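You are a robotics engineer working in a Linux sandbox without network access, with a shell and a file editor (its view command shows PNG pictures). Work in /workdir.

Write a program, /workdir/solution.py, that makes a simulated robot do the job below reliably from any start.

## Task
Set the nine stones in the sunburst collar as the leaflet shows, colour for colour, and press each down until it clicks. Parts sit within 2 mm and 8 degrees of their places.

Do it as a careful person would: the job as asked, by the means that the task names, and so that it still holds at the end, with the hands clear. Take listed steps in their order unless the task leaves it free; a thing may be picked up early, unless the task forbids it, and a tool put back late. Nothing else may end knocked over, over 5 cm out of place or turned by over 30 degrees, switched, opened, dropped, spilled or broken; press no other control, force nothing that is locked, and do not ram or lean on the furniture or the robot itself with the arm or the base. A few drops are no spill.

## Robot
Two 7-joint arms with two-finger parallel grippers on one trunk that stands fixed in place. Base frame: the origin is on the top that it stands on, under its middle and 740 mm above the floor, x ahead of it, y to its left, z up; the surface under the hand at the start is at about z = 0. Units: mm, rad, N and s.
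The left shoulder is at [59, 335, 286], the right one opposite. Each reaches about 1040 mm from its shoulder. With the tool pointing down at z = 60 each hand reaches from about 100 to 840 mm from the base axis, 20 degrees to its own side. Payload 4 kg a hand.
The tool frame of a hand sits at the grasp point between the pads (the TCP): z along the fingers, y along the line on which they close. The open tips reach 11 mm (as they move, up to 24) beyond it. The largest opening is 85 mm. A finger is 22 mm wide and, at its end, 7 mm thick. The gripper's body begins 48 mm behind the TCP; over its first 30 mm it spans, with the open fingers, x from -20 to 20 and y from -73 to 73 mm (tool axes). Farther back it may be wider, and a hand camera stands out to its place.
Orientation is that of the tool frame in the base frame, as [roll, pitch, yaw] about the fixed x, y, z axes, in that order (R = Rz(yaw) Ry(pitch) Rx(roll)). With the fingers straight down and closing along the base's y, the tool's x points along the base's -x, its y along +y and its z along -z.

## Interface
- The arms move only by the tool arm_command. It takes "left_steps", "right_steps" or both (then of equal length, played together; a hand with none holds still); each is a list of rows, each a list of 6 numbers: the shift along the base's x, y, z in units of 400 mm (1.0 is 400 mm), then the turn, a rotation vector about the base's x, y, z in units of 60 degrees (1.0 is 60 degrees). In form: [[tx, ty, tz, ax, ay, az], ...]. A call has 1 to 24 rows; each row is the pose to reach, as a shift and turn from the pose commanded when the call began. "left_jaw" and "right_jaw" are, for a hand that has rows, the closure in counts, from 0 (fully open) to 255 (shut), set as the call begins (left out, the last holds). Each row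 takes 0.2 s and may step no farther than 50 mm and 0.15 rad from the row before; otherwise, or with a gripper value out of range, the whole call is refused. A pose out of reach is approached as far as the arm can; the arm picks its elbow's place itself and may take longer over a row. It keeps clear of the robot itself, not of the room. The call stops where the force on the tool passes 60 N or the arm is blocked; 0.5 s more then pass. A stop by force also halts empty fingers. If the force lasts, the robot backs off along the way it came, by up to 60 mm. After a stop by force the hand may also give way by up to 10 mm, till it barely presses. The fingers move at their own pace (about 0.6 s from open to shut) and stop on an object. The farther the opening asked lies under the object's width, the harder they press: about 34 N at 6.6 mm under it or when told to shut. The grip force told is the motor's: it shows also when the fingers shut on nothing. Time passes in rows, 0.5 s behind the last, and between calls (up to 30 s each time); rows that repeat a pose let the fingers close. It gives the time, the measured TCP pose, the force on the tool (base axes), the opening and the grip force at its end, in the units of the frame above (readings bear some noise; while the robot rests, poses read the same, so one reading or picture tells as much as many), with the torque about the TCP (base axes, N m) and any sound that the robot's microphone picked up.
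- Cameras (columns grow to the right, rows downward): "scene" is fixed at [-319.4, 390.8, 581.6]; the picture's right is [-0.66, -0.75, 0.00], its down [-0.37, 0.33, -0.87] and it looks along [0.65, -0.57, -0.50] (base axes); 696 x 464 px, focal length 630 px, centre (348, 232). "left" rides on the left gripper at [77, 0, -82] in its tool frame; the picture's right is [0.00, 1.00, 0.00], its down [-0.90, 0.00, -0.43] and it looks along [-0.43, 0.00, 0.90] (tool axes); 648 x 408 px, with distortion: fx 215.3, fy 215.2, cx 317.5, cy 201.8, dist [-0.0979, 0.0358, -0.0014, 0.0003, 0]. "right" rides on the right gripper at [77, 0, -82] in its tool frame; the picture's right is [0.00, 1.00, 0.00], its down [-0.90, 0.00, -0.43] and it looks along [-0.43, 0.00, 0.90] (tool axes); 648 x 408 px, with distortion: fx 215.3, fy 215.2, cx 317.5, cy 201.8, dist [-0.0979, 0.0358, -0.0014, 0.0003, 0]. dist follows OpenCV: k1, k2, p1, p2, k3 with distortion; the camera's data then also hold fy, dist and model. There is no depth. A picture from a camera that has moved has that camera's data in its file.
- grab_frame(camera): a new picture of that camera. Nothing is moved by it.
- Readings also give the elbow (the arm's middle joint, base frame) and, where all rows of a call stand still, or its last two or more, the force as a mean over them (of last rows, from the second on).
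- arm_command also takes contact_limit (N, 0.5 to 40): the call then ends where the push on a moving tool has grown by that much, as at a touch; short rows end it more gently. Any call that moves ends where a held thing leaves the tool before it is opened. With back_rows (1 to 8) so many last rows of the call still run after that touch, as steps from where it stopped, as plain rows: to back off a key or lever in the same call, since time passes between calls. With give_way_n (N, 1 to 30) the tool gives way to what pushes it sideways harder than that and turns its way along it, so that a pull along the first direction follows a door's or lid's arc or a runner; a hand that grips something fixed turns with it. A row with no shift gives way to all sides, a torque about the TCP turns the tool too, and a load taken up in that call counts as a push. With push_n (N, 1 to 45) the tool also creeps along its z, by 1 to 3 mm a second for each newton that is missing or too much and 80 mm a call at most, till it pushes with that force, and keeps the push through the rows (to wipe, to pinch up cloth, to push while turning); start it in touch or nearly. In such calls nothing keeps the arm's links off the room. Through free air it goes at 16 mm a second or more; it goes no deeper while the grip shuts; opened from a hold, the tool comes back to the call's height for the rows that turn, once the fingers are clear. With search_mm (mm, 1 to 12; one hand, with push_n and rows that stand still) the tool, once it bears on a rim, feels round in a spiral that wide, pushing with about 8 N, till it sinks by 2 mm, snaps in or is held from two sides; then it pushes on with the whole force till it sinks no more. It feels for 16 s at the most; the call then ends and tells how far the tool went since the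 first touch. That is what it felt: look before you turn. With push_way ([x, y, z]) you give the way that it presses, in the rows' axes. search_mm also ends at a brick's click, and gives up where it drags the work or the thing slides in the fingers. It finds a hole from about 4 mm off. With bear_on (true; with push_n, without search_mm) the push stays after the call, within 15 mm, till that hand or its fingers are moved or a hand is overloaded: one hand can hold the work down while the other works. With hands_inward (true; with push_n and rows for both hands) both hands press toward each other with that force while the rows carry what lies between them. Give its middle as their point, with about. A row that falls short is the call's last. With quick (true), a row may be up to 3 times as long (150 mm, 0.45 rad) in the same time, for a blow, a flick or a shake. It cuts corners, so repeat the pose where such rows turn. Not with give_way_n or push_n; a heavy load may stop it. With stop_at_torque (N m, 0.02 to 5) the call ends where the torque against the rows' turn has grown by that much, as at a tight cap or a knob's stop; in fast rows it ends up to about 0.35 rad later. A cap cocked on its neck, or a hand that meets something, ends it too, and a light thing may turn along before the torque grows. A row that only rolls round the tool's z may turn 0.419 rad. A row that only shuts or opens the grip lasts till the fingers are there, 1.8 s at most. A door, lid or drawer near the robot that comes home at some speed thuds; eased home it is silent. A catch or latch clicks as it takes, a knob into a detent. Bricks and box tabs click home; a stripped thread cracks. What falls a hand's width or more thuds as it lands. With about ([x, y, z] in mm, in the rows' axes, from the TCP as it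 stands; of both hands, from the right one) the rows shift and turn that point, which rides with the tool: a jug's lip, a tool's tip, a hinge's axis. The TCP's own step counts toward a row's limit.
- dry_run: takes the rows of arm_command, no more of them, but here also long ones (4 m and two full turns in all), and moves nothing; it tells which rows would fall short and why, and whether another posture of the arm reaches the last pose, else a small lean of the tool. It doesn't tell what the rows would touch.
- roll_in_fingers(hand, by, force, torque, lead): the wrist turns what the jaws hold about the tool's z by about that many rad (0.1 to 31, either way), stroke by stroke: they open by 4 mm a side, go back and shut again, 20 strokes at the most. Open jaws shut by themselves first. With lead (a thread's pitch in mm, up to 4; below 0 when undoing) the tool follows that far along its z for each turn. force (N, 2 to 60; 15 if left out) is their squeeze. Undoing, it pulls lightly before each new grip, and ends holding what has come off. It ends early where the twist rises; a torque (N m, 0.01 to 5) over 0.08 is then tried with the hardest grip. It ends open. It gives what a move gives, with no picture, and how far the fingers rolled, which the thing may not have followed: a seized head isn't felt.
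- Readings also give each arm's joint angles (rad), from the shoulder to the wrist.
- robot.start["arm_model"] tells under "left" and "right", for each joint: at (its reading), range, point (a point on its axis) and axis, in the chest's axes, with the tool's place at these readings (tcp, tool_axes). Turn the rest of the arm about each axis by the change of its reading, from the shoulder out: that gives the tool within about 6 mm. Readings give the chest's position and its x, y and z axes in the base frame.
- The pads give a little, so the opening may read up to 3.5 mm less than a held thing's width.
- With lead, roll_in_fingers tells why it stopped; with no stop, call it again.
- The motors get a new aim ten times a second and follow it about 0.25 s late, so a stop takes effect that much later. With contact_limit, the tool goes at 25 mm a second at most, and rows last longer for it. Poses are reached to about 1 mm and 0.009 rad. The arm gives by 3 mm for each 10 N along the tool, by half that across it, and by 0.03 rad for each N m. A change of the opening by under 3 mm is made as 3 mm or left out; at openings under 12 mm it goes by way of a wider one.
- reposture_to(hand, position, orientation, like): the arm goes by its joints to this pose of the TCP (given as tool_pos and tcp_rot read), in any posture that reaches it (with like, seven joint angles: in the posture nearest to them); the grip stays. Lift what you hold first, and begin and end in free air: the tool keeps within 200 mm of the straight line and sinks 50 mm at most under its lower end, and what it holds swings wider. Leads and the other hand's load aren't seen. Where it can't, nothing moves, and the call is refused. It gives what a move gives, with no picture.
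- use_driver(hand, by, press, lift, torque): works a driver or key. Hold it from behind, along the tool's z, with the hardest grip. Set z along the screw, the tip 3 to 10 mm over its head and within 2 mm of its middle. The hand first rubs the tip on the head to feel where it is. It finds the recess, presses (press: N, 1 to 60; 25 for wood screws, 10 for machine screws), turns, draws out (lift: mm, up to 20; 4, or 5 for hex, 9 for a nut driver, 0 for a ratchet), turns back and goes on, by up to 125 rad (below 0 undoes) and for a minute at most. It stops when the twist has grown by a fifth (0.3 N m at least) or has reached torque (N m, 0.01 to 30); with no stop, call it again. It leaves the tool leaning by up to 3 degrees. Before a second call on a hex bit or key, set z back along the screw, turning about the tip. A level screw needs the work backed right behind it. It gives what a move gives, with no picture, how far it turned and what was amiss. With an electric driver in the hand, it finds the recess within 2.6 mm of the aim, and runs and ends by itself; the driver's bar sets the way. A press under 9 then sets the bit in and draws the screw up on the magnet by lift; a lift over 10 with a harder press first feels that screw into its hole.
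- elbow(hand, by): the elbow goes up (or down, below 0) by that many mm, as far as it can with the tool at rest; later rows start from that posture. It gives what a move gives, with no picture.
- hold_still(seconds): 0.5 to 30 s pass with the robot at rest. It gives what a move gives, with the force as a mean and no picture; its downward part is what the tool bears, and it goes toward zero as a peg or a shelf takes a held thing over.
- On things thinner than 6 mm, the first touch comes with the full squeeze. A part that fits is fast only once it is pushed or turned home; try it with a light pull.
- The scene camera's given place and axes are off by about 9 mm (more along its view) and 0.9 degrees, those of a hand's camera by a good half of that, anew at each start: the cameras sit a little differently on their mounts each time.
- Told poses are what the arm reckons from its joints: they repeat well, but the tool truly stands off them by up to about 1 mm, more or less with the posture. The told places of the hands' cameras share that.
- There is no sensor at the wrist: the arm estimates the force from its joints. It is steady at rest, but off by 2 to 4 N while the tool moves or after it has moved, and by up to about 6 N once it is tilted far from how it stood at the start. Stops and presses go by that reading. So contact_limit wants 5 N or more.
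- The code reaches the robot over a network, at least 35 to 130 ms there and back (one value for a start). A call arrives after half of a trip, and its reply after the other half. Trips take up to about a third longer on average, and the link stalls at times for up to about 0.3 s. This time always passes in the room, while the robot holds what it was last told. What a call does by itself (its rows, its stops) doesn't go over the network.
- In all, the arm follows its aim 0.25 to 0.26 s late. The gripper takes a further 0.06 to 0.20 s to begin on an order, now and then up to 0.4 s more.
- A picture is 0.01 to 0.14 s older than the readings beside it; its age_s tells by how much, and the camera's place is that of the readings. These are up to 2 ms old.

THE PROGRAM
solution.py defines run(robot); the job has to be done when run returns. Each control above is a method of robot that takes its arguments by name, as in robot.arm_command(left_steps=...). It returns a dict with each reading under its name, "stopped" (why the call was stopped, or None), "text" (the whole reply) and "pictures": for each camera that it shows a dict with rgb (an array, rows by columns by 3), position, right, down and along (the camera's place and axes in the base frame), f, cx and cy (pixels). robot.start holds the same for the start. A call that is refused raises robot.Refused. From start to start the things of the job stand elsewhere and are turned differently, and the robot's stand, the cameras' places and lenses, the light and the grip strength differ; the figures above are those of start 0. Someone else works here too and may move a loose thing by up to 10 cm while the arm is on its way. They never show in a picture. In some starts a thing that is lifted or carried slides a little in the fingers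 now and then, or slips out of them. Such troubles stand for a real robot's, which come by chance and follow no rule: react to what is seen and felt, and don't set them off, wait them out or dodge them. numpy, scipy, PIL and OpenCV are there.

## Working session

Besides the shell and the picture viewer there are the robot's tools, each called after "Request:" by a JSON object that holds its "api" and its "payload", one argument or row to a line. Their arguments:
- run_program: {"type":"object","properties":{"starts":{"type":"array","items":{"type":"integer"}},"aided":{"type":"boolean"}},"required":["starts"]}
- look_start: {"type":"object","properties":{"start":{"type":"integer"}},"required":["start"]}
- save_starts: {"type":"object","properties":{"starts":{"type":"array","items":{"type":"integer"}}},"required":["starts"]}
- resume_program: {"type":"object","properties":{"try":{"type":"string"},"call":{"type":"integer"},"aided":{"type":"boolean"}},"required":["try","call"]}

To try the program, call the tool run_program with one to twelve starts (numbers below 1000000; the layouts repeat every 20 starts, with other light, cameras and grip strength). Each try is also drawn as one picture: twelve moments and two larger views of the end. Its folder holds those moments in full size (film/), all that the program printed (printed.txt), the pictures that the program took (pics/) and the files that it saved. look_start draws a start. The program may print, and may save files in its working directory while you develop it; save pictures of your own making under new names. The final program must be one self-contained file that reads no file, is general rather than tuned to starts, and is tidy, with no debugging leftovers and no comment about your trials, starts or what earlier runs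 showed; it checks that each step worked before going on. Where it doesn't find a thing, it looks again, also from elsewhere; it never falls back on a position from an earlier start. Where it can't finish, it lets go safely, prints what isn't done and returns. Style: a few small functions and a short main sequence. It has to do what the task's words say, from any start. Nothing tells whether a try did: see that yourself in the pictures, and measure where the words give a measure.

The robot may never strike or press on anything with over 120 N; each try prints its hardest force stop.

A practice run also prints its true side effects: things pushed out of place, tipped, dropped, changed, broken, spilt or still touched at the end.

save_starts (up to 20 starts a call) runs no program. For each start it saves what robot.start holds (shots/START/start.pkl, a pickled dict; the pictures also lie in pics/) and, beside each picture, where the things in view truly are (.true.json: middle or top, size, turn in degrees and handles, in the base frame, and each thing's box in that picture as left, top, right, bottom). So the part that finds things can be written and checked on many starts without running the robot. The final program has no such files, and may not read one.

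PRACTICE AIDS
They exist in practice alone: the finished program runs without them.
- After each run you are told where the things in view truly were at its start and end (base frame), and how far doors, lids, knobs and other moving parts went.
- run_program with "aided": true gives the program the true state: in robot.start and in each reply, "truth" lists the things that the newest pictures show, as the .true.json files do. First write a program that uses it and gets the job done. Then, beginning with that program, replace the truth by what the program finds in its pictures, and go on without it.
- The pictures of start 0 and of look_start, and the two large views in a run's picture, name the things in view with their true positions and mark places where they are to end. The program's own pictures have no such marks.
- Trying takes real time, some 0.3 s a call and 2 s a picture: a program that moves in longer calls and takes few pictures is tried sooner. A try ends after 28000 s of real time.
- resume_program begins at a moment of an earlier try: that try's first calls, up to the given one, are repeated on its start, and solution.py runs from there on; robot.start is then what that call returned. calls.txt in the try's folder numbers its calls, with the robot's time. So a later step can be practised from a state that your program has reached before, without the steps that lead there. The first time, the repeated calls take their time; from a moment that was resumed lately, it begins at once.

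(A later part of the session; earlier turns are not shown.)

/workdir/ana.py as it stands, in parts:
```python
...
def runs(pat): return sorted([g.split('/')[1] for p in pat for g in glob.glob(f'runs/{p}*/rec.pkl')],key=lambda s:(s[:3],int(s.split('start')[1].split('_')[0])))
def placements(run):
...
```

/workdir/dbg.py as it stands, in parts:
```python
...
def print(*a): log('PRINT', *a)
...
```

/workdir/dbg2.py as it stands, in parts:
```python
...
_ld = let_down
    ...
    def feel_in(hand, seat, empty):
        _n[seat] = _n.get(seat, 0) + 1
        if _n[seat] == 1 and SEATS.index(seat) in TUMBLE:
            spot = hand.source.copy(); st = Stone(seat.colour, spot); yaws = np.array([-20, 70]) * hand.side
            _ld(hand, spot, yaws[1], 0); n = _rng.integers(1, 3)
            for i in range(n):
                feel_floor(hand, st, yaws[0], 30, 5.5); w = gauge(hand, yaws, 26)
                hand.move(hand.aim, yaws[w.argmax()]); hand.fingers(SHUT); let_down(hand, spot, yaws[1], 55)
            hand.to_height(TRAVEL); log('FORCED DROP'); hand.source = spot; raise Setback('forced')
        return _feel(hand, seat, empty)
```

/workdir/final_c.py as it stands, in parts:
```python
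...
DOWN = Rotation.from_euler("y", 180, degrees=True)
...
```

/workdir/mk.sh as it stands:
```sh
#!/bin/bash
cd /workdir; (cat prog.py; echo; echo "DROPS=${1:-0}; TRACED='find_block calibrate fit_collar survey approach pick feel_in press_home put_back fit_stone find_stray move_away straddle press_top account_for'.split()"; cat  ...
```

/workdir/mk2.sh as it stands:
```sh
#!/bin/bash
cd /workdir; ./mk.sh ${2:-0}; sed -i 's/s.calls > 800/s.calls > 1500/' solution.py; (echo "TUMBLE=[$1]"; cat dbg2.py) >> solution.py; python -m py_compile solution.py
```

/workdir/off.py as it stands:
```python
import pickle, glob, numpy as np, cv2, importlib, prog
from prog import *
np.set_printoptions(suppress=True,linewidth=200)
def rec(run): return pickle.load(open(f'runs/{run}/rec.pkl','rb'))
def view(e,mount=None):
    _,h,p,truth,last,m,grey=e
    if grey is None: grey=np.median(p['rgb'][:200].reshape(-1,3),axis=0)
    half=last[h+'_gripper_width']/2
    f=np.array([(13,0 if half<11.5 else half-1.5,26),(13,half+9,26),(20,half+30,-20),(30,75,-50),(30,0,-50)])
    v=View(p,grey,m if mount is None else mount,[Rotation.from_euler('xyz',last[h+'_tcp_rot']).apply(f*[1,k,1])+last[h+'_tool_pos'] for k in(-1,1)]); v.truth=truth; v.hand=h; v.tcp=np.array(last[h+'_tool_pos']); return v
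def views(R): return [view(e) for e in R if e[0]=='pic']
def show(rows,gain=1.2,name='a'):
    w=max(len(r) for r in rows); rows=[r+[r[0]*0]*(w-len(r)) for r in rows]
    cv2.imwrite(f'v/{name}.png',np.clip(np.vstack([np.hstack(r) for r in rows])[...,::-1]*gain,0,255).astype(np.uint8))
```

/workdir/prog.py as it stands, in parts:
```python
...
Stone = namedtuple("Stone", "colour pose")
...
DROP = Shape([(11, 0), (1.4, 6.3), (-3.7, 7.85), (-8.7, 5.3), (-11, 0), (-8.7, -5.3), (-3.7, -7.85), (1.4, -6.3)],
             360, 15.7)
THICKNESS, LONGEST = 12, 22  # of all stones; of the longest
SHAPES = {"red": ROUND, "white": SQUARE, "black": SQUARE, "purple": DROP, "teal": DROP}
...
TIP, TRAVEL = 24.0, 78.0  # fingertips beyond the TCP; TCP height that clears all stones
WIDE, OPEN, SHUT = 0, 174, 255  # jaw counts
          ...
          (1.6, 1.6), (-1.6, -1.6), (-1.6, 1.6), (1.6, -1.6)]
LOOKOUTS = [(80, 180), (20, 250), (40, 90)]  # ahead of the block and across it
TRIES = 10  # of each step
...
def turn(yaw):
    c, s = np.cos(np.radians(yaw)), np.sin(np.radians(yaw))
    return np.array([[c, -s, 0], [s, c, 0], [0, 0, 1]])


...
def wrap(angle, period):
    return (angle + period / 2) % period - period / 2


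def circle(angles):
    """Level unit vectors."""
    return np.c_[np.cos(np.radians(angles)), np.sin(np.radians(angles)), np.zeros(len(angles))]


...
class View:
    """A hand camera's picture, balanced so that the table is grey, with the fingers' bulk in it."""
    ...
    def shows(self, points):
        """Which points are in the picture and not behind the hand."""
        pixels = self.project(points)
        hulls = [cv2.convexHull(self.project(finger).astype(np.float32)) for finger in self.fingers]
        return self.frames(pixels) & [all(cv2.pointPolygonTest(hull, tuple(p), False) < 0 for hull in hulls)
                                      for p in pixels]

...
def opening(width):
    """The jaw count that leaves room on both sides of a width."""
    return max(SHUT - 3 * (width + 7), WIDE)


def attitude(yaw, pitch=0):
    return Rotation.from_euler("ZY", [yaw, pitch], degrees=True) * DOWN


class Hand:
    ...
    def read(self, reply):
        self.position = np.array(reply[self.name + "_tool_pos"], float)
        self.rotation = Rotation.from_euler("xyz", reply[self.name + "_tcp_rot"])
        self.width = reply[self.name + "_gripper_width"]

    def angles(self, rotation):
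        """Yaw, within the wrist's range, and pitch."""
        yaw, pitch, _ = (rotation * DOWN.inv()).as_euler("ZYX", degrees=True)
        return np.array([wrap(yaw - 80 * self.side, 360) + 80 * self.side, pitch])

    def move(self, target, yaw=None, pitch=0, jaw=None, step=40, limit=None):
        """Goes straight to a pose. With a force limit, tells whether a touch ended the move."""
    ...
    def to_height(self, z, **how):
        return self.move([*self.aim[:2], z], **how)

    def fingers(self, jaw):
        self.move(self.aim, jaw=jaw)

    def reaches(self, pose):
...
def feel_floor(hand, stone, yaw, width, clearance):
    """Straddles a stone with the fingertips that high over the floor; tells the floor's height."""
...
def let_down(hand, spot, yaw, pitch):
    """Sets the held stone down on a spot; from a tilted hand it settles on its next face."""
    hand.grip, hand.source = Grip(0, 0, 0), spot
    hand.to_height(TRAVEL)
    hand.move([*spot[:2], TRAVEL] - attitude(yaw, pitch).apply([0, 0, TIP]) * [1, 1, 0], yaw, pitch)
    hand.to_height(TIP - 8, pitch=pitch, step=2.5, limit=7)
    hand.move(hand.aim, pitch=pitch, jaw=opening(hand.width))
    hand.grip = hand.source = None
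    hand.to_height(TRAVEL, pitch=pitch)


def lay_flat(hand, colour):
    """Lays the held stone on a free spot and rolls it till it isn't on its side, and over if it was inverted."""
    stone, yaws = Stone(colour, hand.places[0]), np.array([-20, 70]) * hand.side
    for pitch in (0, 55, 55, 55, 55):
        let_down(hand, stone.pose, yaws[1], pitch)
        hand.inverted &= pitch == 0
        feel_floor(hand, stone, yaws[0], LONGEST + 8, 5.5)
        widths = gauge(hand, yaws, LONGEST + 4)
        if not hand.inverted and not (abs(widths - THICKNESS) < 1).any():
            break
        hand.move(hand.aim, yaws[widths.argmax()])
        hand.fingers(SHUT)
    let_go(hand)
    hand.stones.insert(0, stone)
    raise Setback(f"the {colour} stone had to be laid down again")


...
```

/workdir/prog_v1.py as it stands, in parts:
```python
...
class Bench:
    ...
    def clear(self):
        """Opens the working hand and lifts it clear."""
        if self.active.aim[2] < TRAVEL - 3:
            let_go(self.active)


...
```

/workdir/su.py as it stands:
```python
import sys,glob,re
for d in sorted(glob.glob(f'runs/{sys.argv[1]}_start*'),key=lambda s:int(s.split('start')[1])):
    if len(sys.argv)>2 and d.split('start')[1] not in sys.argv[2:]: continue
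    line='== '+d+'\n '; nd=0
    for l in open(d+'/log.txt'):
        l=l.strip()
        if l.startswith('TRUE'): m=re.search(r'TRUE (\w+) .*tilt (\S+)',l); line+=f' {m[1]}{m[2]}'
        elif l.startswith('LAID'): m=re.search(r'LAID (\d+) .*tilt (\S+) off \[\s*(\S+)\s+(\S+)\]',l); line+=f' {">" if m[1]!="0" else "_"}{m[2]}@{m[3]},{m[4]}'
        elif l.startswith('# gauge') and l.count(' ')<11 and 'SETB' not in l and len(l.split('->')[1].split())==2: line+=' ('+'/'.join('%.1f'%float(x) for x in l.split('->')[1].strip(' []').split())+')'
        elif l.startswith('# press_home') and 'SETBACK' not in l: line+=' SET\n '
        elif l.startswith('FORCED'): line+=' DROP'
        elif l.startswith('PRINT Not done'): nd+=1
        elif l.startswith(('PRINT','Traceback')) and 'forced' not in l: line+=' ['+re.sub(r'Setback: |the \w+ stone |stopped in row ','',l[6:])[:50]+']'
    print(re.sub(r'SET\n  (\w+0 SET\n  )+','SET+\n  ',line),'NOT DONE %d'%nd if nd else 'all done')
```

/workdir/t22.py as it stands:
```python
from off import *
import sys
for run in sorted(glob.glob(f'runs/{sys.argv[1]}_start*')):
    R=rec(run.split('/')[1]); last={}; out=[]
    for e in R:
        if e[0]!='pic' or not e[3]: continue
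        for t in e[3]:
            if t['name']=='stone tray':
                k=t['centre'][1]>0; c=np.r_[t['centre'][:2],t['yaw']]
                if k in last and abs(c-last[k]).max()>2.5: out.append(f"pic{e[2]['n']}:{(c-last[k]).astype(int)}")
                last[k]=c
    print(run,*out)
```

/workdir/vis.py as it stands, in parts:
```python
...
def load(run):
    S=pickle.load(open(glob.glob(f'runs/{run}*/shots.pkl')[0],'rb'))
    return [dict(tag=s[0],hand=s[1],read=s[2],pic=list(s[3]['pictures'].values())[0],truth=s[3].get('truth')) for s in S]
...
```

View /workdir/v/a.png

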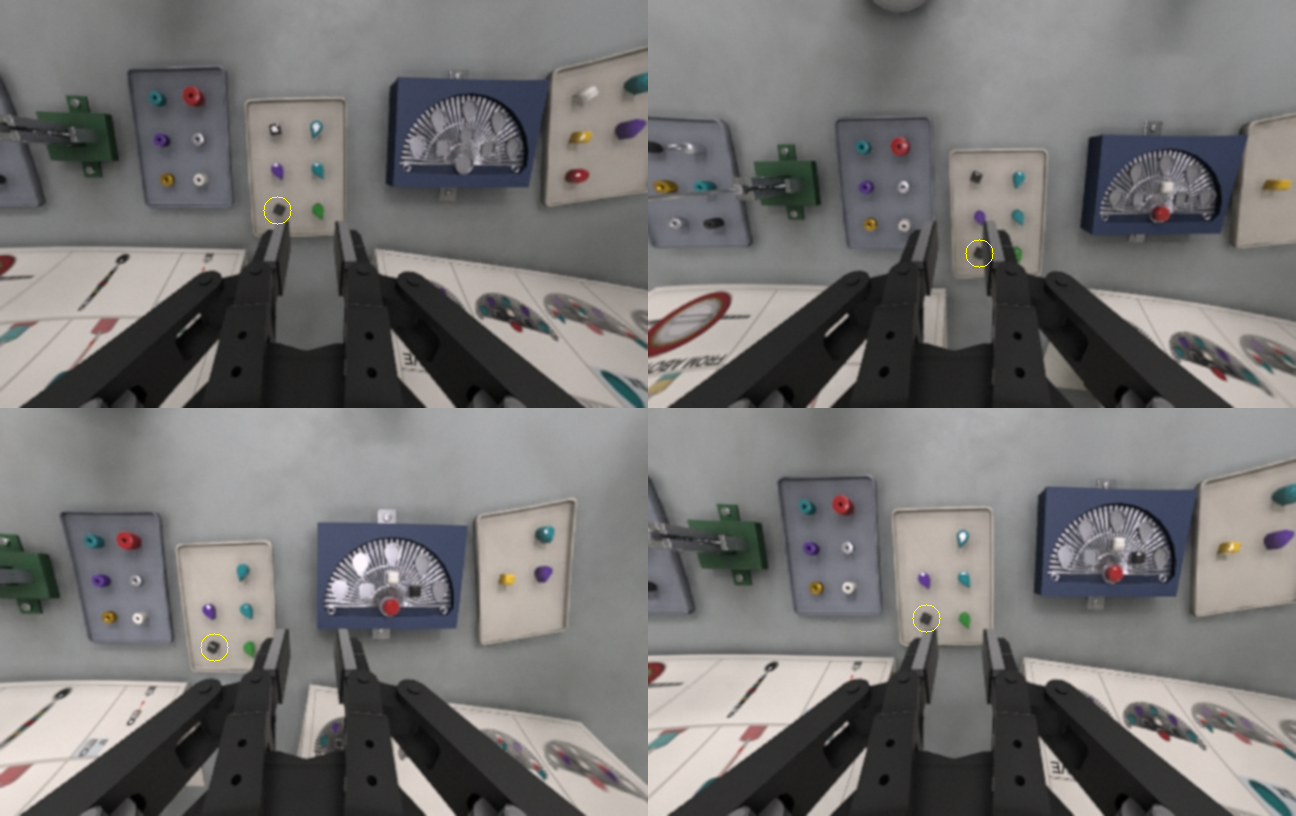

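```bash
cd /workdir && cat > t25.py <<'E'
from off import *
import json
R=rec('028_start403'); v0=[view(e) for e in R if e[0]=='pic'][6]; p0=v0.picture
def mk(tcp,pitch):
    Rr=attitude(0,pitch); p=dict(p0); p['position']=tcp+Rr.apply([77,0,-82]); p['right']=Rr.apply([0,1,0]); p['down']=Rr.apply([-.9026,0,-.4305]); p['along']=Rr.apply([-.4305,0,.9026])
    half=13.5; f=np.array([(13,half-1.5,26),(13,half+9,26),(20,half+30,-20),(30,75,-50),(30,0,-50)])
    return View(p,np.ones(3)*120,np.zeros(6),[Rr.apply(f*[1,k,1])+tcp for k in(-1,1)])
for a,s,pi in [(80,180,15),(20,250,15),(40,90,15),(115,180,15),(80,180,8),(100,180,10),(120,90,10),(100,90,0),(60,270,10)]:
    v=mk(np.array([a,-s,180.]),pi); line=[]
    for y in range(-330,1,30):
        x=-100
        while x<200:
            c=np.array([x,y,10.]); core,ring=(c+r*circle(np.arange(0,360,20)) for r in (5,19))
            if not v.shows(core).all() or v.shows(ring).mean()<.5: break
            x+=5
        line.append(x)
    print((a,s,pi),line)
S=[]
for k in range(20):
    ts={}
    for f in glob.glob(f'shots/{k}/pics/*.true.json'):
        t=json.load(open(f)); t=t if isinstance(t,list) else [x for x in t.values() if isinstance(x,list)][0]
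        for x in t: ts[(x['name'],*x['centre'])]=x
    b=[np.array(x['centre']) for x in ts.values() if x['name']=='sunburst collar']
    if not b: continue
    st=np.array([x['centre'] for x in ts.values() if x['name'] in('round stone','square stone','drop stone')])-b[0]; lf=[np.array(x['centre'])-b[0] for x in ts.values() if x['name']=='collar leaflet']
    S.append([st[:,0].min(),st[:,0].max(),abs(st[:,1]).min(),abs(st[:,1]).max(),lf[0][0] if lf else 999])
S=np.array(S); print(S.min(0),S.max(0),len(S))
print([x for x in ts.values() if x['name']=='collar leaflet'][:1])
E
python t25.py
```

```text
(80, 180, 15) [135, 125, 115, 105, 100, 175, 100, 105, 115, 125, 135, 150]
(20, 250, 15) [50, 40, 55, 110, 40, 45, 60, 70, 80, 90, 105, 115]
(40, 90, 15) [130, 120, 110, 95, 85, 75, 65, 60, 135, 60, 65, 75]
(115, 180, 15) [170, 160, 150, 140, 135, 200, 135, 140, 150, 160, 170, 185]
(80, 180, 8) [160, 150, 135, 125, 120, 200, 120, 125, 135, 150, 160, 170]
(100, 180, 10) [175, 160, 150, 140, 135, 200, 135, 140, 150, 160, 175, 185]
(120, 90, 10) [-100, -100, -100, -100, -100, -100, -100, -100, -100, -100, -100, -100]
(100, 90, 0) [-100, -100, -100, -100, -100, -100, -100, -100, -100, -100, -100, -100]
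(60, 270, 10) [100, 95, 180, 95, 100, 110, 120, 135, 145, 155, 170, 180]
[-168.   10.  120.  201.  222.] [-55. 101. 170. 266. 293.] 18
[{'name': 'collar leaflet', 'centre': [585.0, 79.0, 133.0], 'size': [420.0, 193.0, 265.0], 'yaw': -102.0, 'tilt': 0, 'foot_top_z': [0.0, 265.0], 'box': [36, 183, 332, 367]}]
```

```bash
cd /workdir && python - <<'E'
from ana import *
for run in runs(['028']):
    for p in placements(run):
        if len(p['touch'])>4: print(run[-3:],p['hand'],p['colour'],'src',np.round(p['grip'][0]),'ahead %.1f twist %.0f h %.1f w %.1f'%(*p['grip'][1:],p['w']),[t[0] for t in p['touch']],p.get('done'))
E
grep -E "TRUE teal|^# (pick|fit_collar)|PRINT" runs/028_start405/log.txt | tail -16 | cut -c1-60,100-260
```

```text
405 right purple src [226. 211.   4.   6.] ahead 1.0 twist 1 h 4.8 w 15.7 [np.float64(-0.1), np.float64(-0.4), np.float64(-0.5), np.float64(-0.4), np.float64(-0.2), np.float64(-0.6), np.float64(-0.4), np.float64(-0.5), np.float64(-0.2), np.float64(-0.1), np.float64(-0.2), np.float64(0.0)] put_back
405 left teal src [ 360. -163.    3.  -29.] ahead 0.3 twist 180 h 3.8 w 15.7 [np.float64(-0.5), np.float64(-0.5), np.float64(-0.4), np.float64(-0.5), np.float64(-0.4), np.float64(-0.3), np.float64(-0.3), np.float64(-0.5), np.float64(-0.6), np.float64(-0.5), np.float64(-0.7), np.float64(-0.4)] put_back
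405 left teal src [ 360. -164.    3.  -38.] ahead 0.7 twist 180 h 4.8 w 15.7 [np.float64(-0.8), np.float64(-1.0), np.float64(-1.1), np.float64(-0.9), np.float64(-1.0), np.float64(-1.0), np.float64(-1.0), np.float64(-1.0), np.float64(-0.9), np.float64(-1.0), np.float64(-1.3), np.float64(-0.9)] put_back
405 left teal src [ 362. -165.    3.  -46.] ahead 0.4 twist 181 h 4.7 w 15.7 [np.float64(-0.8), np.float64(-0.9), np.float64(-0.7), np.float64(-1.0), np.float64(-1.0), np.float64(-0.9), np.float64(-1.0), np.float64(-0.8), np.float64(-0.9), np.float64(-0.7), np.float64(-1.1), np.float64(-0.6)] put_back
# fit_collar (view67 [311.17 -6.08 30.00 0.61] ((teal -26.85.13 30.00 0.52]
TRUE teal [359.0, -163.0, 10.0] tilt 0 yaw 60.0 err [0.8 0.3
# pick (left (teal [359.64 -162.93 4.00 149.28]) -30.72) -> 06 3.80)
# fit_collar (view73 [312.04 -5.98 30.00 1.04] ((teal 15.05 
PRINT Setback: the teal stone doesn't find its seat
TRUE teal [359.0, -164.0, 10.0] tilt 0 yaw 50.0 err [ 1.6 -0
# pick (left (teal [359.36 -163.60 4.00 140.69]) -39.31) -> 59 4.80)
# fit_collar (view77 [312.08 -6.00 30.00 1.09] ((teal 15.05 
PRINT Setback: the teal stone doesn't find its seat
TRUE teal [360.0, -165.0, 10.0] tilt 0 yaw 44.0 err [1.6 0. 
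# pick (left (teal [362.71 -165.32 4.00 136.51]) -43.49) -> 93 4.70)
# fit_collar (view81 [312.09 -5.91 30.00 1.11] ((teal 15.05 
PRINT Setback: the teal stone doesn't find its seat
TRUE teal [362.0, -165.0, 10.0] tilt 0 yaw 20.0 err [ 0.7 -0
# pick (left (teal [362.78 -165.63 4.00 111.11]) -68.89) -> 36 4.30)
# fit_collar (view85 [312.15 -5.87 30.00 1.16] ((teal 15.05 
```

```bash
cd /workdir && cat > t26.py <<'E'
from ana import *
out=[]
for run in runs(sys.argv[1:]):
    for p in placements(run):
        if p['colour'] not in('purple','teal') or 'pic' not in p or not p['pic'][3]: continue
        e=p['pic']; v=view(e); ts=[t for t in e[3] if t['name']=='drop stone' and t['centre'][2]>45]
        if not ts: continue
        t=ts[0]; yaw=(Rotation.from_euler('xyz',e[4][v.hand+'_tcp_rot'])*DOWN.inv()).as_euler('ZYX',degrees=True)[0]
        loc=(np.array(t['centre'])-v.tcp)@turn(yaw)
        out.append((len(p['touch']),p.get('done'),run[:3]+run[9:],v.hand[0],'twist est %.0f true %.0f'%(wrap(p['grip'][2],180),wrap(t['yaw']+90-yaw,180)),'tilt',t['tilt'],'ahead est %.1f true %.1f side %.1f'%(p['grip'][1],loc[0],loc[1]),'h %.1f'%p['grip'][3],'hy %.0f'%yaw,'srcyaw %.0f'%p['grip'][0][3],wrap(t['yaw']+90-yaw,180)-wrap(p['grip'][2],180)))
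for o in sorted(out,key=lambda o:-o[0]):
    if o[0]>3: print(*o[:-1])
for k in (1,2,3): print(k,np.round(sorted(o[-1] for o in out if o[0]==k)).astype(int))
E
python t26.py 028 016 017 018 019
```

```text
12 put_back 01871 r twist est 0 true 26 tilt 0 ahead est 0.5 true -1.1 side 1.7 h 4.4 hy 0 srcyaw 27
12 put_back 01873 r twist est -1 true 13 tilt 0 ahead est 0.5 true 0.3 side 0.3 h 4.4 hy 0 srcyaw 8
12 put_back 01878 l twist est -0 true -22 tilt 1 ahead est -0.5 true -0.4 side -1.2 h 4.5 hy 1 srcyaw 31
12 put_back 01989 l twist est -1 true -23 tilt 1 ahead est 0.9 true -0.7 side -0.9 h 4.4 hy 2 srcyaw -17
12 put_back 028405 r twist est 1 true 17 tilt 3 ahead est 1.0 true 2.5 side 1.1 h 4.8 hy -0 srcyaw 6
12 put_back 028405 l twist est 0 true -12 tilt 0 ahead est 0.3 true 0.3 side 0.4 h 3.8 hy -179 srcyaw -29
12 put_back 028405 l twist est -0 true -16 tilt 1 ahead est 0.7 true 0.9 side 1.2 h 4.8 hy -178 srcyaw -38
12 put_back 028405 l twist est 1 true -23 tilt 0 ahead est 0.4 true 1.4 side 1.2 h 4.7 hy -180 srcyaw -46
10 put_back 01643 l twist est -0 true -9 tilt 1 ahead est 0.3 true -0.3 side -0.6 h 4.7 hy 0 srcyaw 28
10 put_back 01743 l twist est 1 true -8 tilt 0 ahead est -0.2 true 0.2 side -0.8 h 4.6 hy -1 srcyaw 28
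10 put_back 01761 r twist est -0 true 16 tilt 1 ahead est 0.3 true 1.5 side 1.4 h 4.9 hy 0 srcyaw 10
10 put_back 01766 l twist est 0 true 2 tilt 0 ahead est 0.2 true 2.8 side -0.8 h 4.4 hy 0 srcyaw -18
10 put_back 01767 r twist est -0 true -12 tilt 0 ahead est -0.2 true 0.3 side -1.6 h 4.3 hy 1 srcyaw 25
10 put_back 01769 l twist est 0 true -7 tilt 1 ahead est 0.6 true -0.2 side -0.8 h 4.9 hy 1 srcyaw 33
10 put_back 01769 l twist est -1 true -5 tilt 0 ahead est 0.3 true 0.9 side -0.4 h 4.6 hy 2 srcyaw 30
9 press_home 01762 l twist est 1 true -9 tilt 1 ahead est 0.3 true 0.0 side -0.2 h 4.7 hy -1 srcyaw 36
9 press_home 01769 l twist est -1 true -0 tilt 0 ahead est 0.8 true 1.7 side -0.3 h 4.5 hy 2 srcyaw -18
9 press_home 01769 l twist est 0 true -4 tilt 0 ahead est 0.2 true 0.5 side -0.5 h 4.8 hy 1 srcyaw 28
4 press_home 01636 l twist est 0 true -8 tilt 0 ahead est 0.8 true 1.6 side 0.1 h 4.5 hy 1 srcyaw 39
4 press_home 01637 l twist est -0 true 1 tilt 0 ahead est 0.0 true -0.1 side -0.8 h 4.5 hy 1 srcyaw -18
4 press_home 01761 l twist est 0 true -12 tilt 1 ahead est 0.0 true 0.8 side -0.5 h 4.6 hy 0 srcyaw 13
4 press_home 01881 l twist est 0 true 1 tilt 0 ahead est 0.8 true 0.7 side -0.4 h 4.6 hy 0 srcyaw -27
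1 [-6 -6 -5 -5 -4 -4 -3 -3 -3 -3 -2 -2 -2 -2 -2 -2 -2 -2 -2 -2 -2 -2 -2 -2 -2 -2 -2 -2 -2 -2 -2 -2 -2 -2 -2 -2 -2 -1 -1 -1 -1 -1 -1 -1 -1 -1 -1 -1 -1 -1 -1 -1 -1 -1 -1 -1 -1 -1 -1 -1 -1 -1 -1 -1 -1 -1
 -1 -1 -1 -1 -1 -1 -1 -1 -1 -1 -1 -1 -1 -1 -1 -1 -1 -1 -1 -1 -1 -1 -1 -1 -1 -1  0  0  0  0  0  0  0  0  0  0  0  0  0  0  0  0  0  0  0  0  0  0  0  0  0  0  0  0  0  0  0  0  0  0  0  0  0  0  0  0
  0  0  0  0  0  0  0  0  0  0  0  0  0  0  0  0  0  1  1  1  1  1  1  1  1  1  1  1  1  1  1  1  1  1  1  1  1  1  1  1  1  1  1  1  1  1  1  1  1  1  1  1  1  1  1  1  2  2  2  2  2  2  2  2  2  2
  3  3  3  3  3  3  4  4  4  5 11 21]
2 [-11  -2  -2  -1   1]
3 [-2  0  2  6]
```

```bash
cd /workdir && python - <<'E'
s=open('prog.py').read()
def rep(a,b):
    global s
    assert s.count(a)==1,(s.count(a),a); s=s.replace(a,b)
rep('[(80, 180), (20, 250), (40, 90)]  # ahead','[(80, 180), (120, 195), (20, 250), (40, 90)]  # ahead')
rep('''    hand.stones.insert(0, stone)
''','''    hand.stones.insert(0, stone)
    hand.blocked.clear()
''')
open('prog.py','w').write(s)
s=open('dbg2.py').read()
a=s.index('            spot = hand.source.copy()'); b=s.index("            hand.to_height(TRAVEL); log('FORCED")
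s=s[:a]+'''            spot = hand.source.copy(); st = Stone(seat.colour, spot); yaws = np.array([-20, 70]) * hand.side
            if SHAPES[seat.colour] is DROP:
                _ld(hand, spot, yaws[0], 0); feel_floor(hand, st, yaws[1], 26, 4); hand.fingers(SHUT); hand.to_height(TRAVEL)
            p = _rng.uniform(62, 72); y = 20 * hand.side if spot[0] < 250 else 70 * hand.side
            hand.move([*spot[:2], 100], y, p)
            hand.move([*(spot[:2] - attitude(y, p).apply([0, 0, 24])[:2]), 100], y, p); hand.to_height(_rng.uniform(34, 48), pitch=p, step=4, limit=8)
            hand.move(hand.aim, pitch=p, jaw=opening(hand.width)); hand.grip = None; hand.to_height(100, pitch=p)
'''+s[b:]
open('dbg2.py','w').write(s)
E
./mk2.sh 0,1,2,4,7
```

```text
(no output)
```

Request:
{"api": "run_program", "payload": {
  "starts": [403,410,411,414,417],
  "aided": true
}}

```text
start 403: the program ran to its end; ended at 695 s after 483 calls; force stops 0; side effects: none; picture: runs/029_start403/film.png
truly, at the start (base frame, mm): round stone middle [360.0, 166.0, 10.0], turned -108.0 degrees; square stone middle [405.0, -231.0, 10.0], turned -116.0 degrees; square stone middle [262.0, 149.0, 10.0], turned -50.0 degrees; square stone middle [305.0, -233.0, 10.0], turned -80.0 degrees; drop stone middle [305.0, -183.0, 10.0], turned -105.0 degrees; drop stone middle [304.0, 206.0, 10.0], turned -84.0 degrees; drop stone middle [355.0, -180.0, 10.0], turned -61.0 degrees; drop stone middle [356.0, -230.0, 10.0], turned -65.0 degrees; drop stone middle [254.0, 199.0, 10.0], turned -60.0 degrees; collar leaflet middle [590.0, 90.0, 133.0], turned -99.0 degrees; spare stone middle [311.0, 157.0, 10.0], turned -95.0 degrees; stone tray middle [307.0,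 182.0, 5.0], turned -80.0 degrees; spare stone middle [407.0, -180.0, 10.0], turned -69.0 degrees; stone tray middle [355.0, -207.0, 5.0], turned -89.0 degrees; sunburst collar middle [311.0, -5.0, 27.0], turned -90.0 degrees; spare bead middle [365.0, -331.0, 11.0], turned -90.0 degrees
truly, at the end (base frame, mm): round stone middle [343.0, -5.0, 33.0], turned -1.0 degrees; square stone middle [405.0, -231.0, 10.0], turned -116.0 degrees; square stone middle [265.0, 152.0, 10.0], turned -51.0 degrees; square stone middle [305.0, -233.0, 10.0], turned -80.0 degrees; drop stone middle [305.0, -183.0, 10.0], turned -105.0 degrees; drop stone middle [308.0, 210.0, 10.0], turned -86.0 degrees; drop stone middle [355.0, -180.0, 10.0], turned -61.0 degrees; drop stone middle [356.0, -230.0, 10.0], turned -65.0 degrees; drop stone middle [259.0, 203.0, 10.0], turned -61.0 degrees; sunburst collar middle [311.0, -5.0, 27.0], turned -91.0 degrees; spare stone middle [315.0, 160.0, 10.0], turned -97.0 degrees; collar leaflet middle [590.0, 90.0, 133.0], turned -99.0 degrees; spare stone middle [407.0, -180.0, 10.0], turned -69.0 degrees; stone tray middle [311.0, 184.0, 5.0], turned -82.0 degrees; polishing cloth middle [209.0, 653.0, 16.0], its own corners [[124.0, 687.0, 1.0], [104.0, 605.0, 2.0], [274.0, 655.0, 1.0], [245.0, 778.0, 1.0]], 32% lying open; stone tray middle [355.0, -207.0, 5.0], turned -89.0 degrees

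start 410: the program ran to its end; ended at 742 s after 483 calls; force stops 0; side effects: none; picture: runs/029_start410/film.png
truly, at the start (base frame, mm): round stone middle [315.0, 254.0, 10.0], turned -106.0 degrees; square stone middle [374.0, -165.0, 10.0], turned -115.0 degrees; square stone middle [217.0, 234.0, 10.0], turned -48.0 degrees; square stone middle [274.0, -168.0, 10.0], turned -79.0 degrees; drop stone middle [273.0, -119.0, 10.0], turned -104.0 degrees; drop stone middle [257.0, 293.0, 10.0], turned -82.0 degrees; drop stone middle [323.0, -115.0, 10.0], turned -60.0 degrees; drop stone middle [324.0, -166.0, 10.0], turned -64.0 degrees; drop stone middle [208.0, 285.0, 10.0], turned -58.0 degrees; collar leaflet middle [565.0, 25.0, 133.0], turned -80.0 degrees; sunburst collar middle [311.0, 45.0, 27.0], turned -90.0 degrees; spare stone middle [375.0, -114.0, 10.0], turned -68.0 degrees; stone tray middle [323.0, -142.0, 5.0], turned -88.0 degrees; stone tray middle [261.0, 269.0, 5.0], turned -78.0 degrees; spare stone middle [266.0, 244.0, 10.0], turned -93.0 degrees; spare bead middle [365.0, -281.0, 11.0], turned -90.0 degrees
truly, at the end (base frame, mm): round stone middle [343.0, 45.0, 33.0], turned -62.0 degrees; square stone middle [374.0, -165.0, 10.0], turned -115.0 degrees; square stone middle [223.0, 233.0, 10.0], turned -49.0 degrees; square stone middle [274.0, -168.0, 10.0], turned -79.0 degrees; drop stone middle [273.0, -119.0, 10.0], turned -104.0 degrees; drop stone middle [262.0, 292.0, 10.0], turned -83.0 degrees; drop stone middle [323.0, -115.0, 10.0], turned -60.0 degrees; drop stone middle [324.0, -166.0, 10.0], turned -64.0 degrees; drop stone middle [213.0, 285.0, 10.0], turned -56.0 degrees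; sunburst collar middle [311.0, 46.0, 27.0], turned -91.0 degrees; spare stone middle [375.0, -114.0, 10.0], turned -68.0 degrees; collar leaflet middle [565.0, 25.0, 133.0], turned -80.0 degrees; stone tray middle [323.0, -142.0, 5.0], turned -88.0 degrees; polishing cloth middle [209.0, 703.0, 16.0], its own corners [[124.0, 737.0, 1.0], [104.0, 655.0, 2.0], [274.0, 705.0, 1.0], [245.0, 828.0, 1.0]], 32% lying open; stone tray middle [267.0, 265.0, 5.0], turned -79.0 degrees; spare stone middle [271.0, 245.0, 10.0], turned -93.0 degrees

start 411: the program ran to its end; ended at 1238 s after 835 calls; force stops 0; side effects: none; picture: runs/029_start411/film.png
truly, at the start (base frame, mm): round stone middle [289.0, 168.0, 10.0], turned -85.0 degrees; square stone middle [382.0, -211.0, 10.0], turned -110.0 degrees; square stone middle [204.0, 115.0, 10.0], turned -28.0 degrees; square stone middle [282.0, -223.0, 10.0], turned -74.0 degrees; drop stone middle [278.0, -174.0, 10.0], turned -99.0 degrees; drop stone middle [221.0, 185.0, 10.0], turned -62.0 degrees; drop stone middle [327.0, -166.0, 10.0], turned -55.0 degrees; drop stone middle [333.0, -216.0, 10.0], turned -59.0 degrees; drop stone middle [178.0, 159.0, 10.0], turned -37.0 degrees; collar leaflet middle [546.0, 51.0, 133.0], turned -93.0 degrees; sunburst collar middle [311.0, -5.0, 27.0], turned -90.0 degrees; spare stone middle [379.0, -160.0, 10.0], turned -63.0 degrees; spare stone middle [246.0, 142.0, 10.0], turned -73.0 degrees; stone tray middle [329.0, -192.0, 5.0], turned -83.0 degrees; stone tray middle [233.0, 163.0, 5.0], turned -58.0 degrees; spare bead middle [365.0, -331.0, 11.0], turned -90.0 degrees
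truly, at the end (base frame, mm): round stone middle [345.0, -5.0, 33.0], turned 147.0 degrees; square stone middle [326.0, 23.0, 33.0], turned -89.0 degrees; square stone middle [311.0, -5.0, 33.0], turned 91.0 degrees; square stone middle [327.0, -34.0, 33.0], turned 2.0 degrees; drop stone middle [326.0, 55.0, 33.0], turned -89.0 degrees; drop stone middle [296.0, 31.0, 33.0], turned -90.0 degrees; drop stone middle [327.0, -65.0, 33.0], turned -90.0 degrees; drop stone middle [296.0, -42.0, 33.0], turned -88.0 degrees; drop stone middle [284.0, -6.0, 33.0], turned -91.0 degrees; charm bar middle [310.0, -492.0, 94.0], turned -90.0 degrees; sunburst collar middle [311.0, -5.0, 27.0], turned -90.0 degrees; collar leaflet middle [549.0, 51.0, 133.0], turned -92.0 degrees; barrel bead middle [265.0, -379.0, 10.0], turned -90.0 degrees; spare bead middle [315.0, -379.0, 10.0], turned -90.0 degrees; loop nut middle [265.0, -601.0, 17.0], turned -65.0 degrees; spare stone middle [246.0, 141.0, 10.0], turned -73.0 degrees

start 414: the program ran to its end; ended at 1493 s after 998 calls; force stops 0; side effects: none; picture: runs/029_start414/film.png
truly, at the start (base frame, mm): round stone middle [306.0, 186.0, 10.0], turned -80.0 degrees; square stone middle [332.0, -211.0, 10.0], turned -116.0 degrees; square stone middle [226.0, 126.0, 10.0], turned -23.0 degrees; square stone middle [232.0, -212.0, 10.0], turned -80.0 degrees; drop stone middle [232.0, -163.0, 10.0], turned -105.0 degrees; drop stone middle [237.0, 196.0, 10.0], turned -57.0 degrees; drop stone middle [282.0, -160.0, 10.0], turned -61.0 degrees; drop stone middle [283.0, -210.0, 10.0], turned -65.0 degrees; drop stone middle [196.0, 167.0, 10.0], turned -32.0 degrees; collar leaflet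 middle [586.0, 63.0, 133.0], turned -84.0 degrees; spare stone middle [266.0, 156.0, 10.0], turned -68.0 degrees; stone tray middle [251.0, 176.0, 5.0], turned -53.0 degrees; spare stone middle [334.0, -160.0, 10.0], turned -69.0 degrees; sunburst collar middle [311.0, -5.0, 27.0], turned -90.0 degrees; stone tray middle [281.0, -187.0, 5.0], turned -89.0 degrees; spare bead middle [365.0, -331.0, 11.0], turned -90.0 degrees
truly, at the end (base frame, mm): round stone middle [344.0, -5.0, 33.0], turned 32.0 degrees; square stone middle [325.0, 23.0, 33.0], turned -88.0 degrees; square stone middle [310.0, -6.0, 33.0], turned -178.0 degrees; square stone middle [326.0, -34.0, 33.0], turned -88.0 degrees; drop stone middle [325.0, 55.0, 33.0], turned -89.0 degrees; drop stone middle [295.0, 31.0, 33.0], turned -89.0 degrees; drop stone middle [327.0, -66.0, 33.0], turned -89.0 degrees; drop stone middle [296.0, -43.0, 33.0], turned -91.0 degrees; drop stone middle [284.0, -6.0, 33.0], turned -90.0 degrees; charm bar middle [310.0, -492.0, 94.0], turned -90.0 degrees; sunburst collar middle [311.0, -6.0, 27.0], turned -89.0 degrees; barrel bead middle [265.0, -379.0, 10.0], turned -90.0 degrees; spare bead middle [315.0, -379.0, 10.0], turned -90.0 degrees; loop nut middle [265.0, -601.0, 17.0], turned -65.0 degrees; spare stone middle [346.0, -164.0, 10.0], turned -74.0 degrees; collar leaflet middle [586.0, 63.0, 133.0], turned -84.0 degrees

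start 417: the program ran to its end; ended at 720 s after 487 calls; force stops 0; side effects: none; picture: runs/029_start417/film.png
truly, at the start (base frame, mm): round stone middle [254.0, 178.0, 10.0], turned -98.0 degrees; square stone middle [384.0, -231.0, 10.0], turned -119.0 degrees; square stone middle [159.0, 144.0, 10.0], turned -40.0 degrees; square stone middle [284.0, -228.0, 10.0], turned -83.0 degrees; drop stone middle [287.0, -179.0, 10.0], turned -108.0 degrees; drop stone middle [191.0, 208.0, 10.0], turned -74.0 degrees; drop stone middle [336.0, -178.0, 10.0], turned -63.0 degrees; drop stone middle [335.0, -228.0, 10.0], turned -68.0 degrees; drop stone middle [143.0, 193.0, 10.0], turned -50.0 degrees; collar leaflet middle [574.0, 59.0, 133.0], turned -101.0 degrees; spare stone middle [389.0, -180.0, 10.0], turned -72.0 degrees; stone tray middle [335.0, -204.0, 5.0], turned -92.0 degrees; sunburst collar middle [311.0, -5.0, 27.0], turned -90.0 degrees; spare bead middle [365.0, -331.0, 11.0], turned -90.0 degrees; ribbed bead middle [315.0, -331.0, 8.0], turned -90.0 degrees; ring bead middle [365.0, -379.0, 8.0], turned -90.0 degrees
truly, at the end (base frame, mm): round stone middle [343.0, -4.0, 33.0], turned -60.0 degrees; square stone middle [384.0, -231.0, 10.0], turned -119.0 degrees; square stone middle [162.0, 146.0, 10.0], turned -40.0 degrees; square stone middle [284.0, -228.0, 10.0], turned -83.0 degrees; drop stone middle [287.0, -179.0, 10.0], turned -108.0 degrees; drop stone middle [193.0, 211.0, 10.0], turned -74.0 degrees; drop stone middle [336.0, -178.0, 10.0], turned -63.0 degrees; drop stone middle [335.0, -228.0, 10.0], turned -68.0 degrees; drop stone middle [145.0, 195.0, 10.0], turned -49.0 degrees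; sunburst collar middle [311.0, -4.0, 27.0], turned -90.0 degrees; collar leaflet middle [574.0, 59.0, 133.0], turned -101.0 degrees; spare stone middle [389.0, -180.0, 10.0], turned -72.0 degrees; polishing cloth middle [208.0, 653.0, 16.0], its own corners [[124.0, 687.0, 1.0], [104.0, 605.0, 2.0], [274.0, 655.0, 1.0], [245.0, 778.0, 1.0]], 32% lying open; spare stone middle [209.0, 163.0, 10.0], turned -85.0 degrees; stone tray middle [335.0, -204.0, 5.0], turned -92.0 degrees; stone tray middle [200.0, 187.0, 5.0], turned -70.0 degrees
```

```bash
cd /workdir && cp final_c.py solution.py; python su.py 029; python t22.py 029
```

```text
== runs/029_start403
  red0 DROP red180 [doesn't click] _180@-1,0 (19.9/19.9) >180@-9,-1 (19.5/19.5) [had to be laid down again] red180 [doesn't click] _180@0,0 (19.5/19.5) >180@-6,1 (19.5/19.5) [had to be laid down again] red180 [doesn't click] _180@-1,0 (19.5/19.5) >180@-7,0 (19.5/19.5) [had to be laid down again] red180 [doesn't click] _180@-2,0 (19.5/19.5) >180@-10,-2 (19.5/19.5) [had to be laid down again] red180 [doesn't click] NOT DONE 9
== runs/029_start410
  red0 DROP red90 [doesn't click] _180@-1,0 (20.0/20.0) >180@-9,0 (19.7/19.7) [had to be laid down again] red180 [doesn't click] _180@-2,0 (19.7/19.7) >180@-8,1 (19.7/19.7) [had to be laid down again] red180 [doesn't click] _180@-1,0 (19.7/19.7) >180@-8,0 (19.7/19.7) [had to be laid down again] red180 [doesn't click] _180@-3,1 (19.7/19.7) >180@-6,1 (19.7/19.7) [had to be laid down again] red180 [doesn't click] NOT DONE 9
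== runs/029_start411
  red0 DROP red0 SET
  white0 DROP white90 _90@-2,1 (14.0/12.0) >0@9,1 (14.0/14.0) [had to be laid down again] white0 SET
  black0 DROP black0 SET+
  purple0 DROP purple0 SET
  [the hand doesn't get lined up with the purple ston] purple180 _180@-2,-1 (15.6/20.8) [had to be laid down again] purple180 [doesn't click] _180@0,0 (22.4/15.6) >122@0,5 (12.4/16.8) >0@8,2 (15.6/22.4) [had to be laid down again] purple0 SET+
  teal0 DROP teal0 [doesn't find its seat] teal0 SET
  teal180 [doesn't click] _180@-1,1 (22.4/15.6) >120@2,3 (12.4/16.8) >0@8,2 (15.6/22.4) [had to be laid down again] teal0 [doesn't find its seat] teal0 SET
  all done
== runs/029_start414
  red0 DROP red90 _90@-1,0 (19.6/12.4) >0@10,0 (19.6/19.6) [had to be laid down again] red0 SET
  white0 DROP white180 [doesn't click] _180@-1,0 (14.0/14.0) >90@7,-1 (12.0/14.0) >0@7,0 (14.0/14.0) [had to be laid down again] white0 SET
  black0 DROP black0 SET
  black90 _90@0,-1 (14.0/12.0) >180@5,1 (14.4/14.0) [had to be laid down again] black180 [doesn't click] _180@0,0 (14.0/14.0) >90@7,0 (12.4/14.0) >0@6,-2 (16.8/16.4) [had to be laid down again] black0 SET
  purple0 DROP purple0 SET
  purple180 [doesn't click] _180@0,0 (22.4/15.6) >122@2,3 (12.4/17.2) >0@5,2 (15.6/20.8) [had to be laid down again] purple0 SET+
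  teal0 DROP teal0 SET
  teal121 [something is under the fingers] [the hand doesn't get lined up with the teal stone] teal121 [isn't between the fingers] teal180 _180@-3,1 (21.2/15.6) [had to be laid down again] teal180 [doesn't click] _180@-2,1 (22.8/15.6) >122@2,4 (12.4/17.6) >0@10,1 (15.6/21.6) [had to be laid down again] teal0 SET
  all done
== runs/029_start417
  red0 DROP red180 [doesn't click] _180@-2,1 (19.7/19.7) >180@-10,-1 (19.7/19.7) [had to be laid down again] red180 [doesn't click] _180@-3,1 (19.7/19.7) >180@-8,2 (19.7/19.7) [had to be laid down again] red180 [doesn't click] _180@-2,1 (19.7/19.7) >180@-5,-1 (19.7/19.7) [had to be laid down again] red180 [doesn't click] _180@-2,0 (19.7/19.7) >180@-7,1 (19.7/19.7) [had to be laid down again] red180 [doesn't click] NOT DONE 9
runs/029_start403 pic37:[ 2 -3 -1]
runs/029_start410 pic18:[  3 -12  -1]
runs/029_start411
runs/029_start414 pic67:[ 4 -2  1] pic91:[1 9 3] pic93:[-3  1  0] pic100:[ 9 -3  2]
runs/029_start417
```

```bash
cd /workdir && python - <<'E'
from off import *
R=rec('029_start411'); last=None
for e in R:
    if e[0]=='pic' and e[3]:
        for t in e[3]:
            if t['name']=='collar leaflet' and (last is None or t['centre']!=last): print(e[2]['n'],t['centre'],t['yaw']); last=t['centre']
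E
grep -n -E "^[0-9]+ [lr] t" runs/029_start411/log.txt | awk '{gsub(/[\[\],]/,""); if ($5>400) print}' | cut -c1-130 | head
```

```text
0 [546.0, 51.0, 133.0] -93.0
21 [549.0, 51.0, 133.0] -92.0
104:76 r t 118.1 432.4 189.0 179.3 yaw -0.2 w 26.8 0.0 F -2.3 -0.1 2.7  174
344:253 l t 370.3 432.2 -199.1 179.7 yaw 0.1 w 26.8 0.2 F 0.4 0.1 1.0  174
464:339 r t 493.1 432.5 189.0 180.2 yaw 0.1 w 27.2 0.2 F -2.5 0.5 -1.1  174
497:356 l t 516.2 431.5 -200.1 179.4 yaw 0.1 w 26.8 0.0 F -0.8 0.9 0.0  174
511:364 l t 525.1 400.1 -174.7 33.4 yaw 67.5 w 26.8 0.1 F 0.0 -0.9 3.5 7  TOUCH row 10 
877:648 r t 944.2 431.6 189.3 179.6 yaw -0.1 w 27.2 0.0 F -2.3 0.4 0.5  174
```

```bash
cd /workdir && awk '/pic 20$/{p=1} /pic 21$/{p=0} p' runs/029_start411/log.txt | grep -v "^#" | cut -c1-150 | tail -32; python - <<'E'
from off import *
R=rec('029_start411')
print([(e[2]['n'],any(t['name']=='collar leaflet' for t in e[3] or [])) for e in R if e[0]=='pic'][12:23])
E
```

```text
111 pic 20
TRUE white [204.0, 116.0, 10.0] tilt 0 yaw -28.0 err [ 0.  -0.6]
113 r t 158.6 [203.8, 115.0, 77.3] yaw -26.0 w 20.4 0.1 F [-2.4, -0.5, 1.6]  192
114 r t 160.7 [204.0, 115.3, 43.8] yaw -26.0 w 20.4 0.0 F [1.6, 0.2, 2.6] 12 
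115 r t 164.1 [204.1, 115.5, 28.0] yaw -26.0 w 20.4 0.3 F [-1.4, -1.3, 3.8] 7  TOUCH row 14 
116 r t 164.8 [204.0, 115.8, 32.1] yaw -26.0 w 20.4 0.1 F [-0.8, -1.5, 3.1]  
117 r t 165.8 [204.0, 115.9, 32.3] yaw -26.0 w 14.0 34.1 F [-0.8, -1.5, 3.3]  255
118 r t 166.8 [204.0, 115.1, 77.6] yaw -26.0 w 14.0 35.1 F [-1.9, -1.3, -0.4]  
119 r t 169.2 [203.9, 116.1, 100.4] yaw -19.2 w 14.0 34.8 F [-1.0, 3.0, -0.5]  
120 r t 169.9 [224.7, 108.2, 100.1] yaw -20.4 w 14.0 34.8 F [-1.6, 1.7, -2.4]  
121 r t 173.3 [224.2, 108.4, 48.5] yaw -20.0 w 14.0 34.7 F [-1.5, 4.0, 0.1] 8  the right forearm leant on something, up to 8 N
122 r t 174.4 [224.5, 108.4, 47.7] yaw -20.1 w 20.8 0.0 F [-1.4, 3.8, -0.4]  192 the right forearm leant on something, up to 6 N
123 r t 175.4 [224.5, 107.6, 100.0] yaw -20.2 w 20.8 0.2 F [-0.2, 2.5, -1.4]  
124 r t 177.7 [225.0, 108.4, 78.7] yaw -19.8 w 20.8 0.1 F [-0.8, 0.8, 0.9]  
FORCED DROP
PRINT Setback: forced
125 r t 178.5 [224.6, 108.2, 78.5] yaw -19.8 w 20.8 0.0 F [-0.7, 0.9, 0.9]  
126 r t 180.1 [374.3, -5.9, 94.8] yaw 0.0 w 26.8 0.1 F [-0.5, -0.5, 0.6]  174
[(12, True), (13, True), (14, True), (15, True), (16, True), (17, True), (18, True), (19, True), (20, True), (21, True), (22, True)]
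```

```bash
cd /workdir && grep -c "leant" runs/02[89]*/log.txt | tr '\n' ' '; grep -h "leant" runs/02[89]*/log.txt | cut -c1-150 | head -8; python - <<'E'
s=open('prog.py').read()
def rep(a,b):
    global s
    assert s.count(a)==1,(s.count(a),a); s=s.replace(a,b)
rep('''    def fingers(self, jaw):
        self.move(self.aim, jaw=jaw)
''','''    def fingers(self, jaw, pitch=0):
        self.move(self.aim, pitch=pitch, jaw=jaw)

    def tilt(self, pitch):
        """Pitches the level hand about its fingertips."""
        tilted = attitude(self.angles(self.aim_turn)[0], pitch)
        self.move(self.aim - [0, 0, TIP] - tilted.apply([0, 0, TIP]), pitch=pitch)
''')
rep('''    hand.move([*spot[:2], TRAVEL] - attitude(yaw, pitch).apply([0, 0, TIP]) * [1, 1, 0], yaw, pitch)
''','''    hand.move([*spot[:2], TRAVEL], yaw)
    hand.tilt(pitch)
''')
rep('''    hand.move(hand.aim, pitch=pitch, jaw=opening(hand.width))
''','''    hand.fingers(opening(hand.width), pitch)
''')
rep('np.array([-20, 70]) * hand.side','np.array([-10, 80]) * hand.side')
rep('''        hand.inverted &= pitch == 0
''','')
rep('''        if not hand.inverted and not (abs(widths - THICKNESS) < 1).any():
            break
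        hand.move(hand.aim, yaws[widths.argmax()])
        hand.fingers(SHUT)
''','''        on_side = (abs(widths - THICKNESS) < 1).any()
        if widths.min() < 5 or not (on_side or hand.inverted):
            break
        hand.inverted &= not on_side
        hand.move(hand.aim, yaws[widths.argmax()])
        hand.tilt(-20)
        hand.fingers(SHUT, -20)
''')
open('prog.py','w').write(s)
s=open('dbg2.py').read()
s=s.replace("p = _rng.uniform(62, 72); y = 20 * hand.side if spot[0] < 250 else 70 * hand.side","p = _rng.uniform(62, 70); y = 80 * hand.side")
open('dbg2.py','w').write(s)
E
./mk2.sh 0,1,2,4,7
```

```text
runs/028_start400/log.txt:0 runs/028_start403/log.txt:0 runs/028_start405/log.txt:0 runs/028_start408/log.txt:0 runs/029_start403/log.txt:0 runs/029_start410/log.txt:0 runs/029_start411/log.txt:2 runs/029_start414/log.txt:0 runs/029_start417/log.txt:0 121 r t 173.3 [224.2, 108.4, 48.5] yaw -20.0 w 14.0 34.7 F [-1.5, 4.0, 0.1] 8  the right forearm leant on something, up to 8 N
122 r t 174.4 [224.5, 108.4, 47.7] yaw -20.1 w 20.8 0.0 F [-1.4, 3.8, -0.4]  192 the right forearm leant on something, up to 6 N
```

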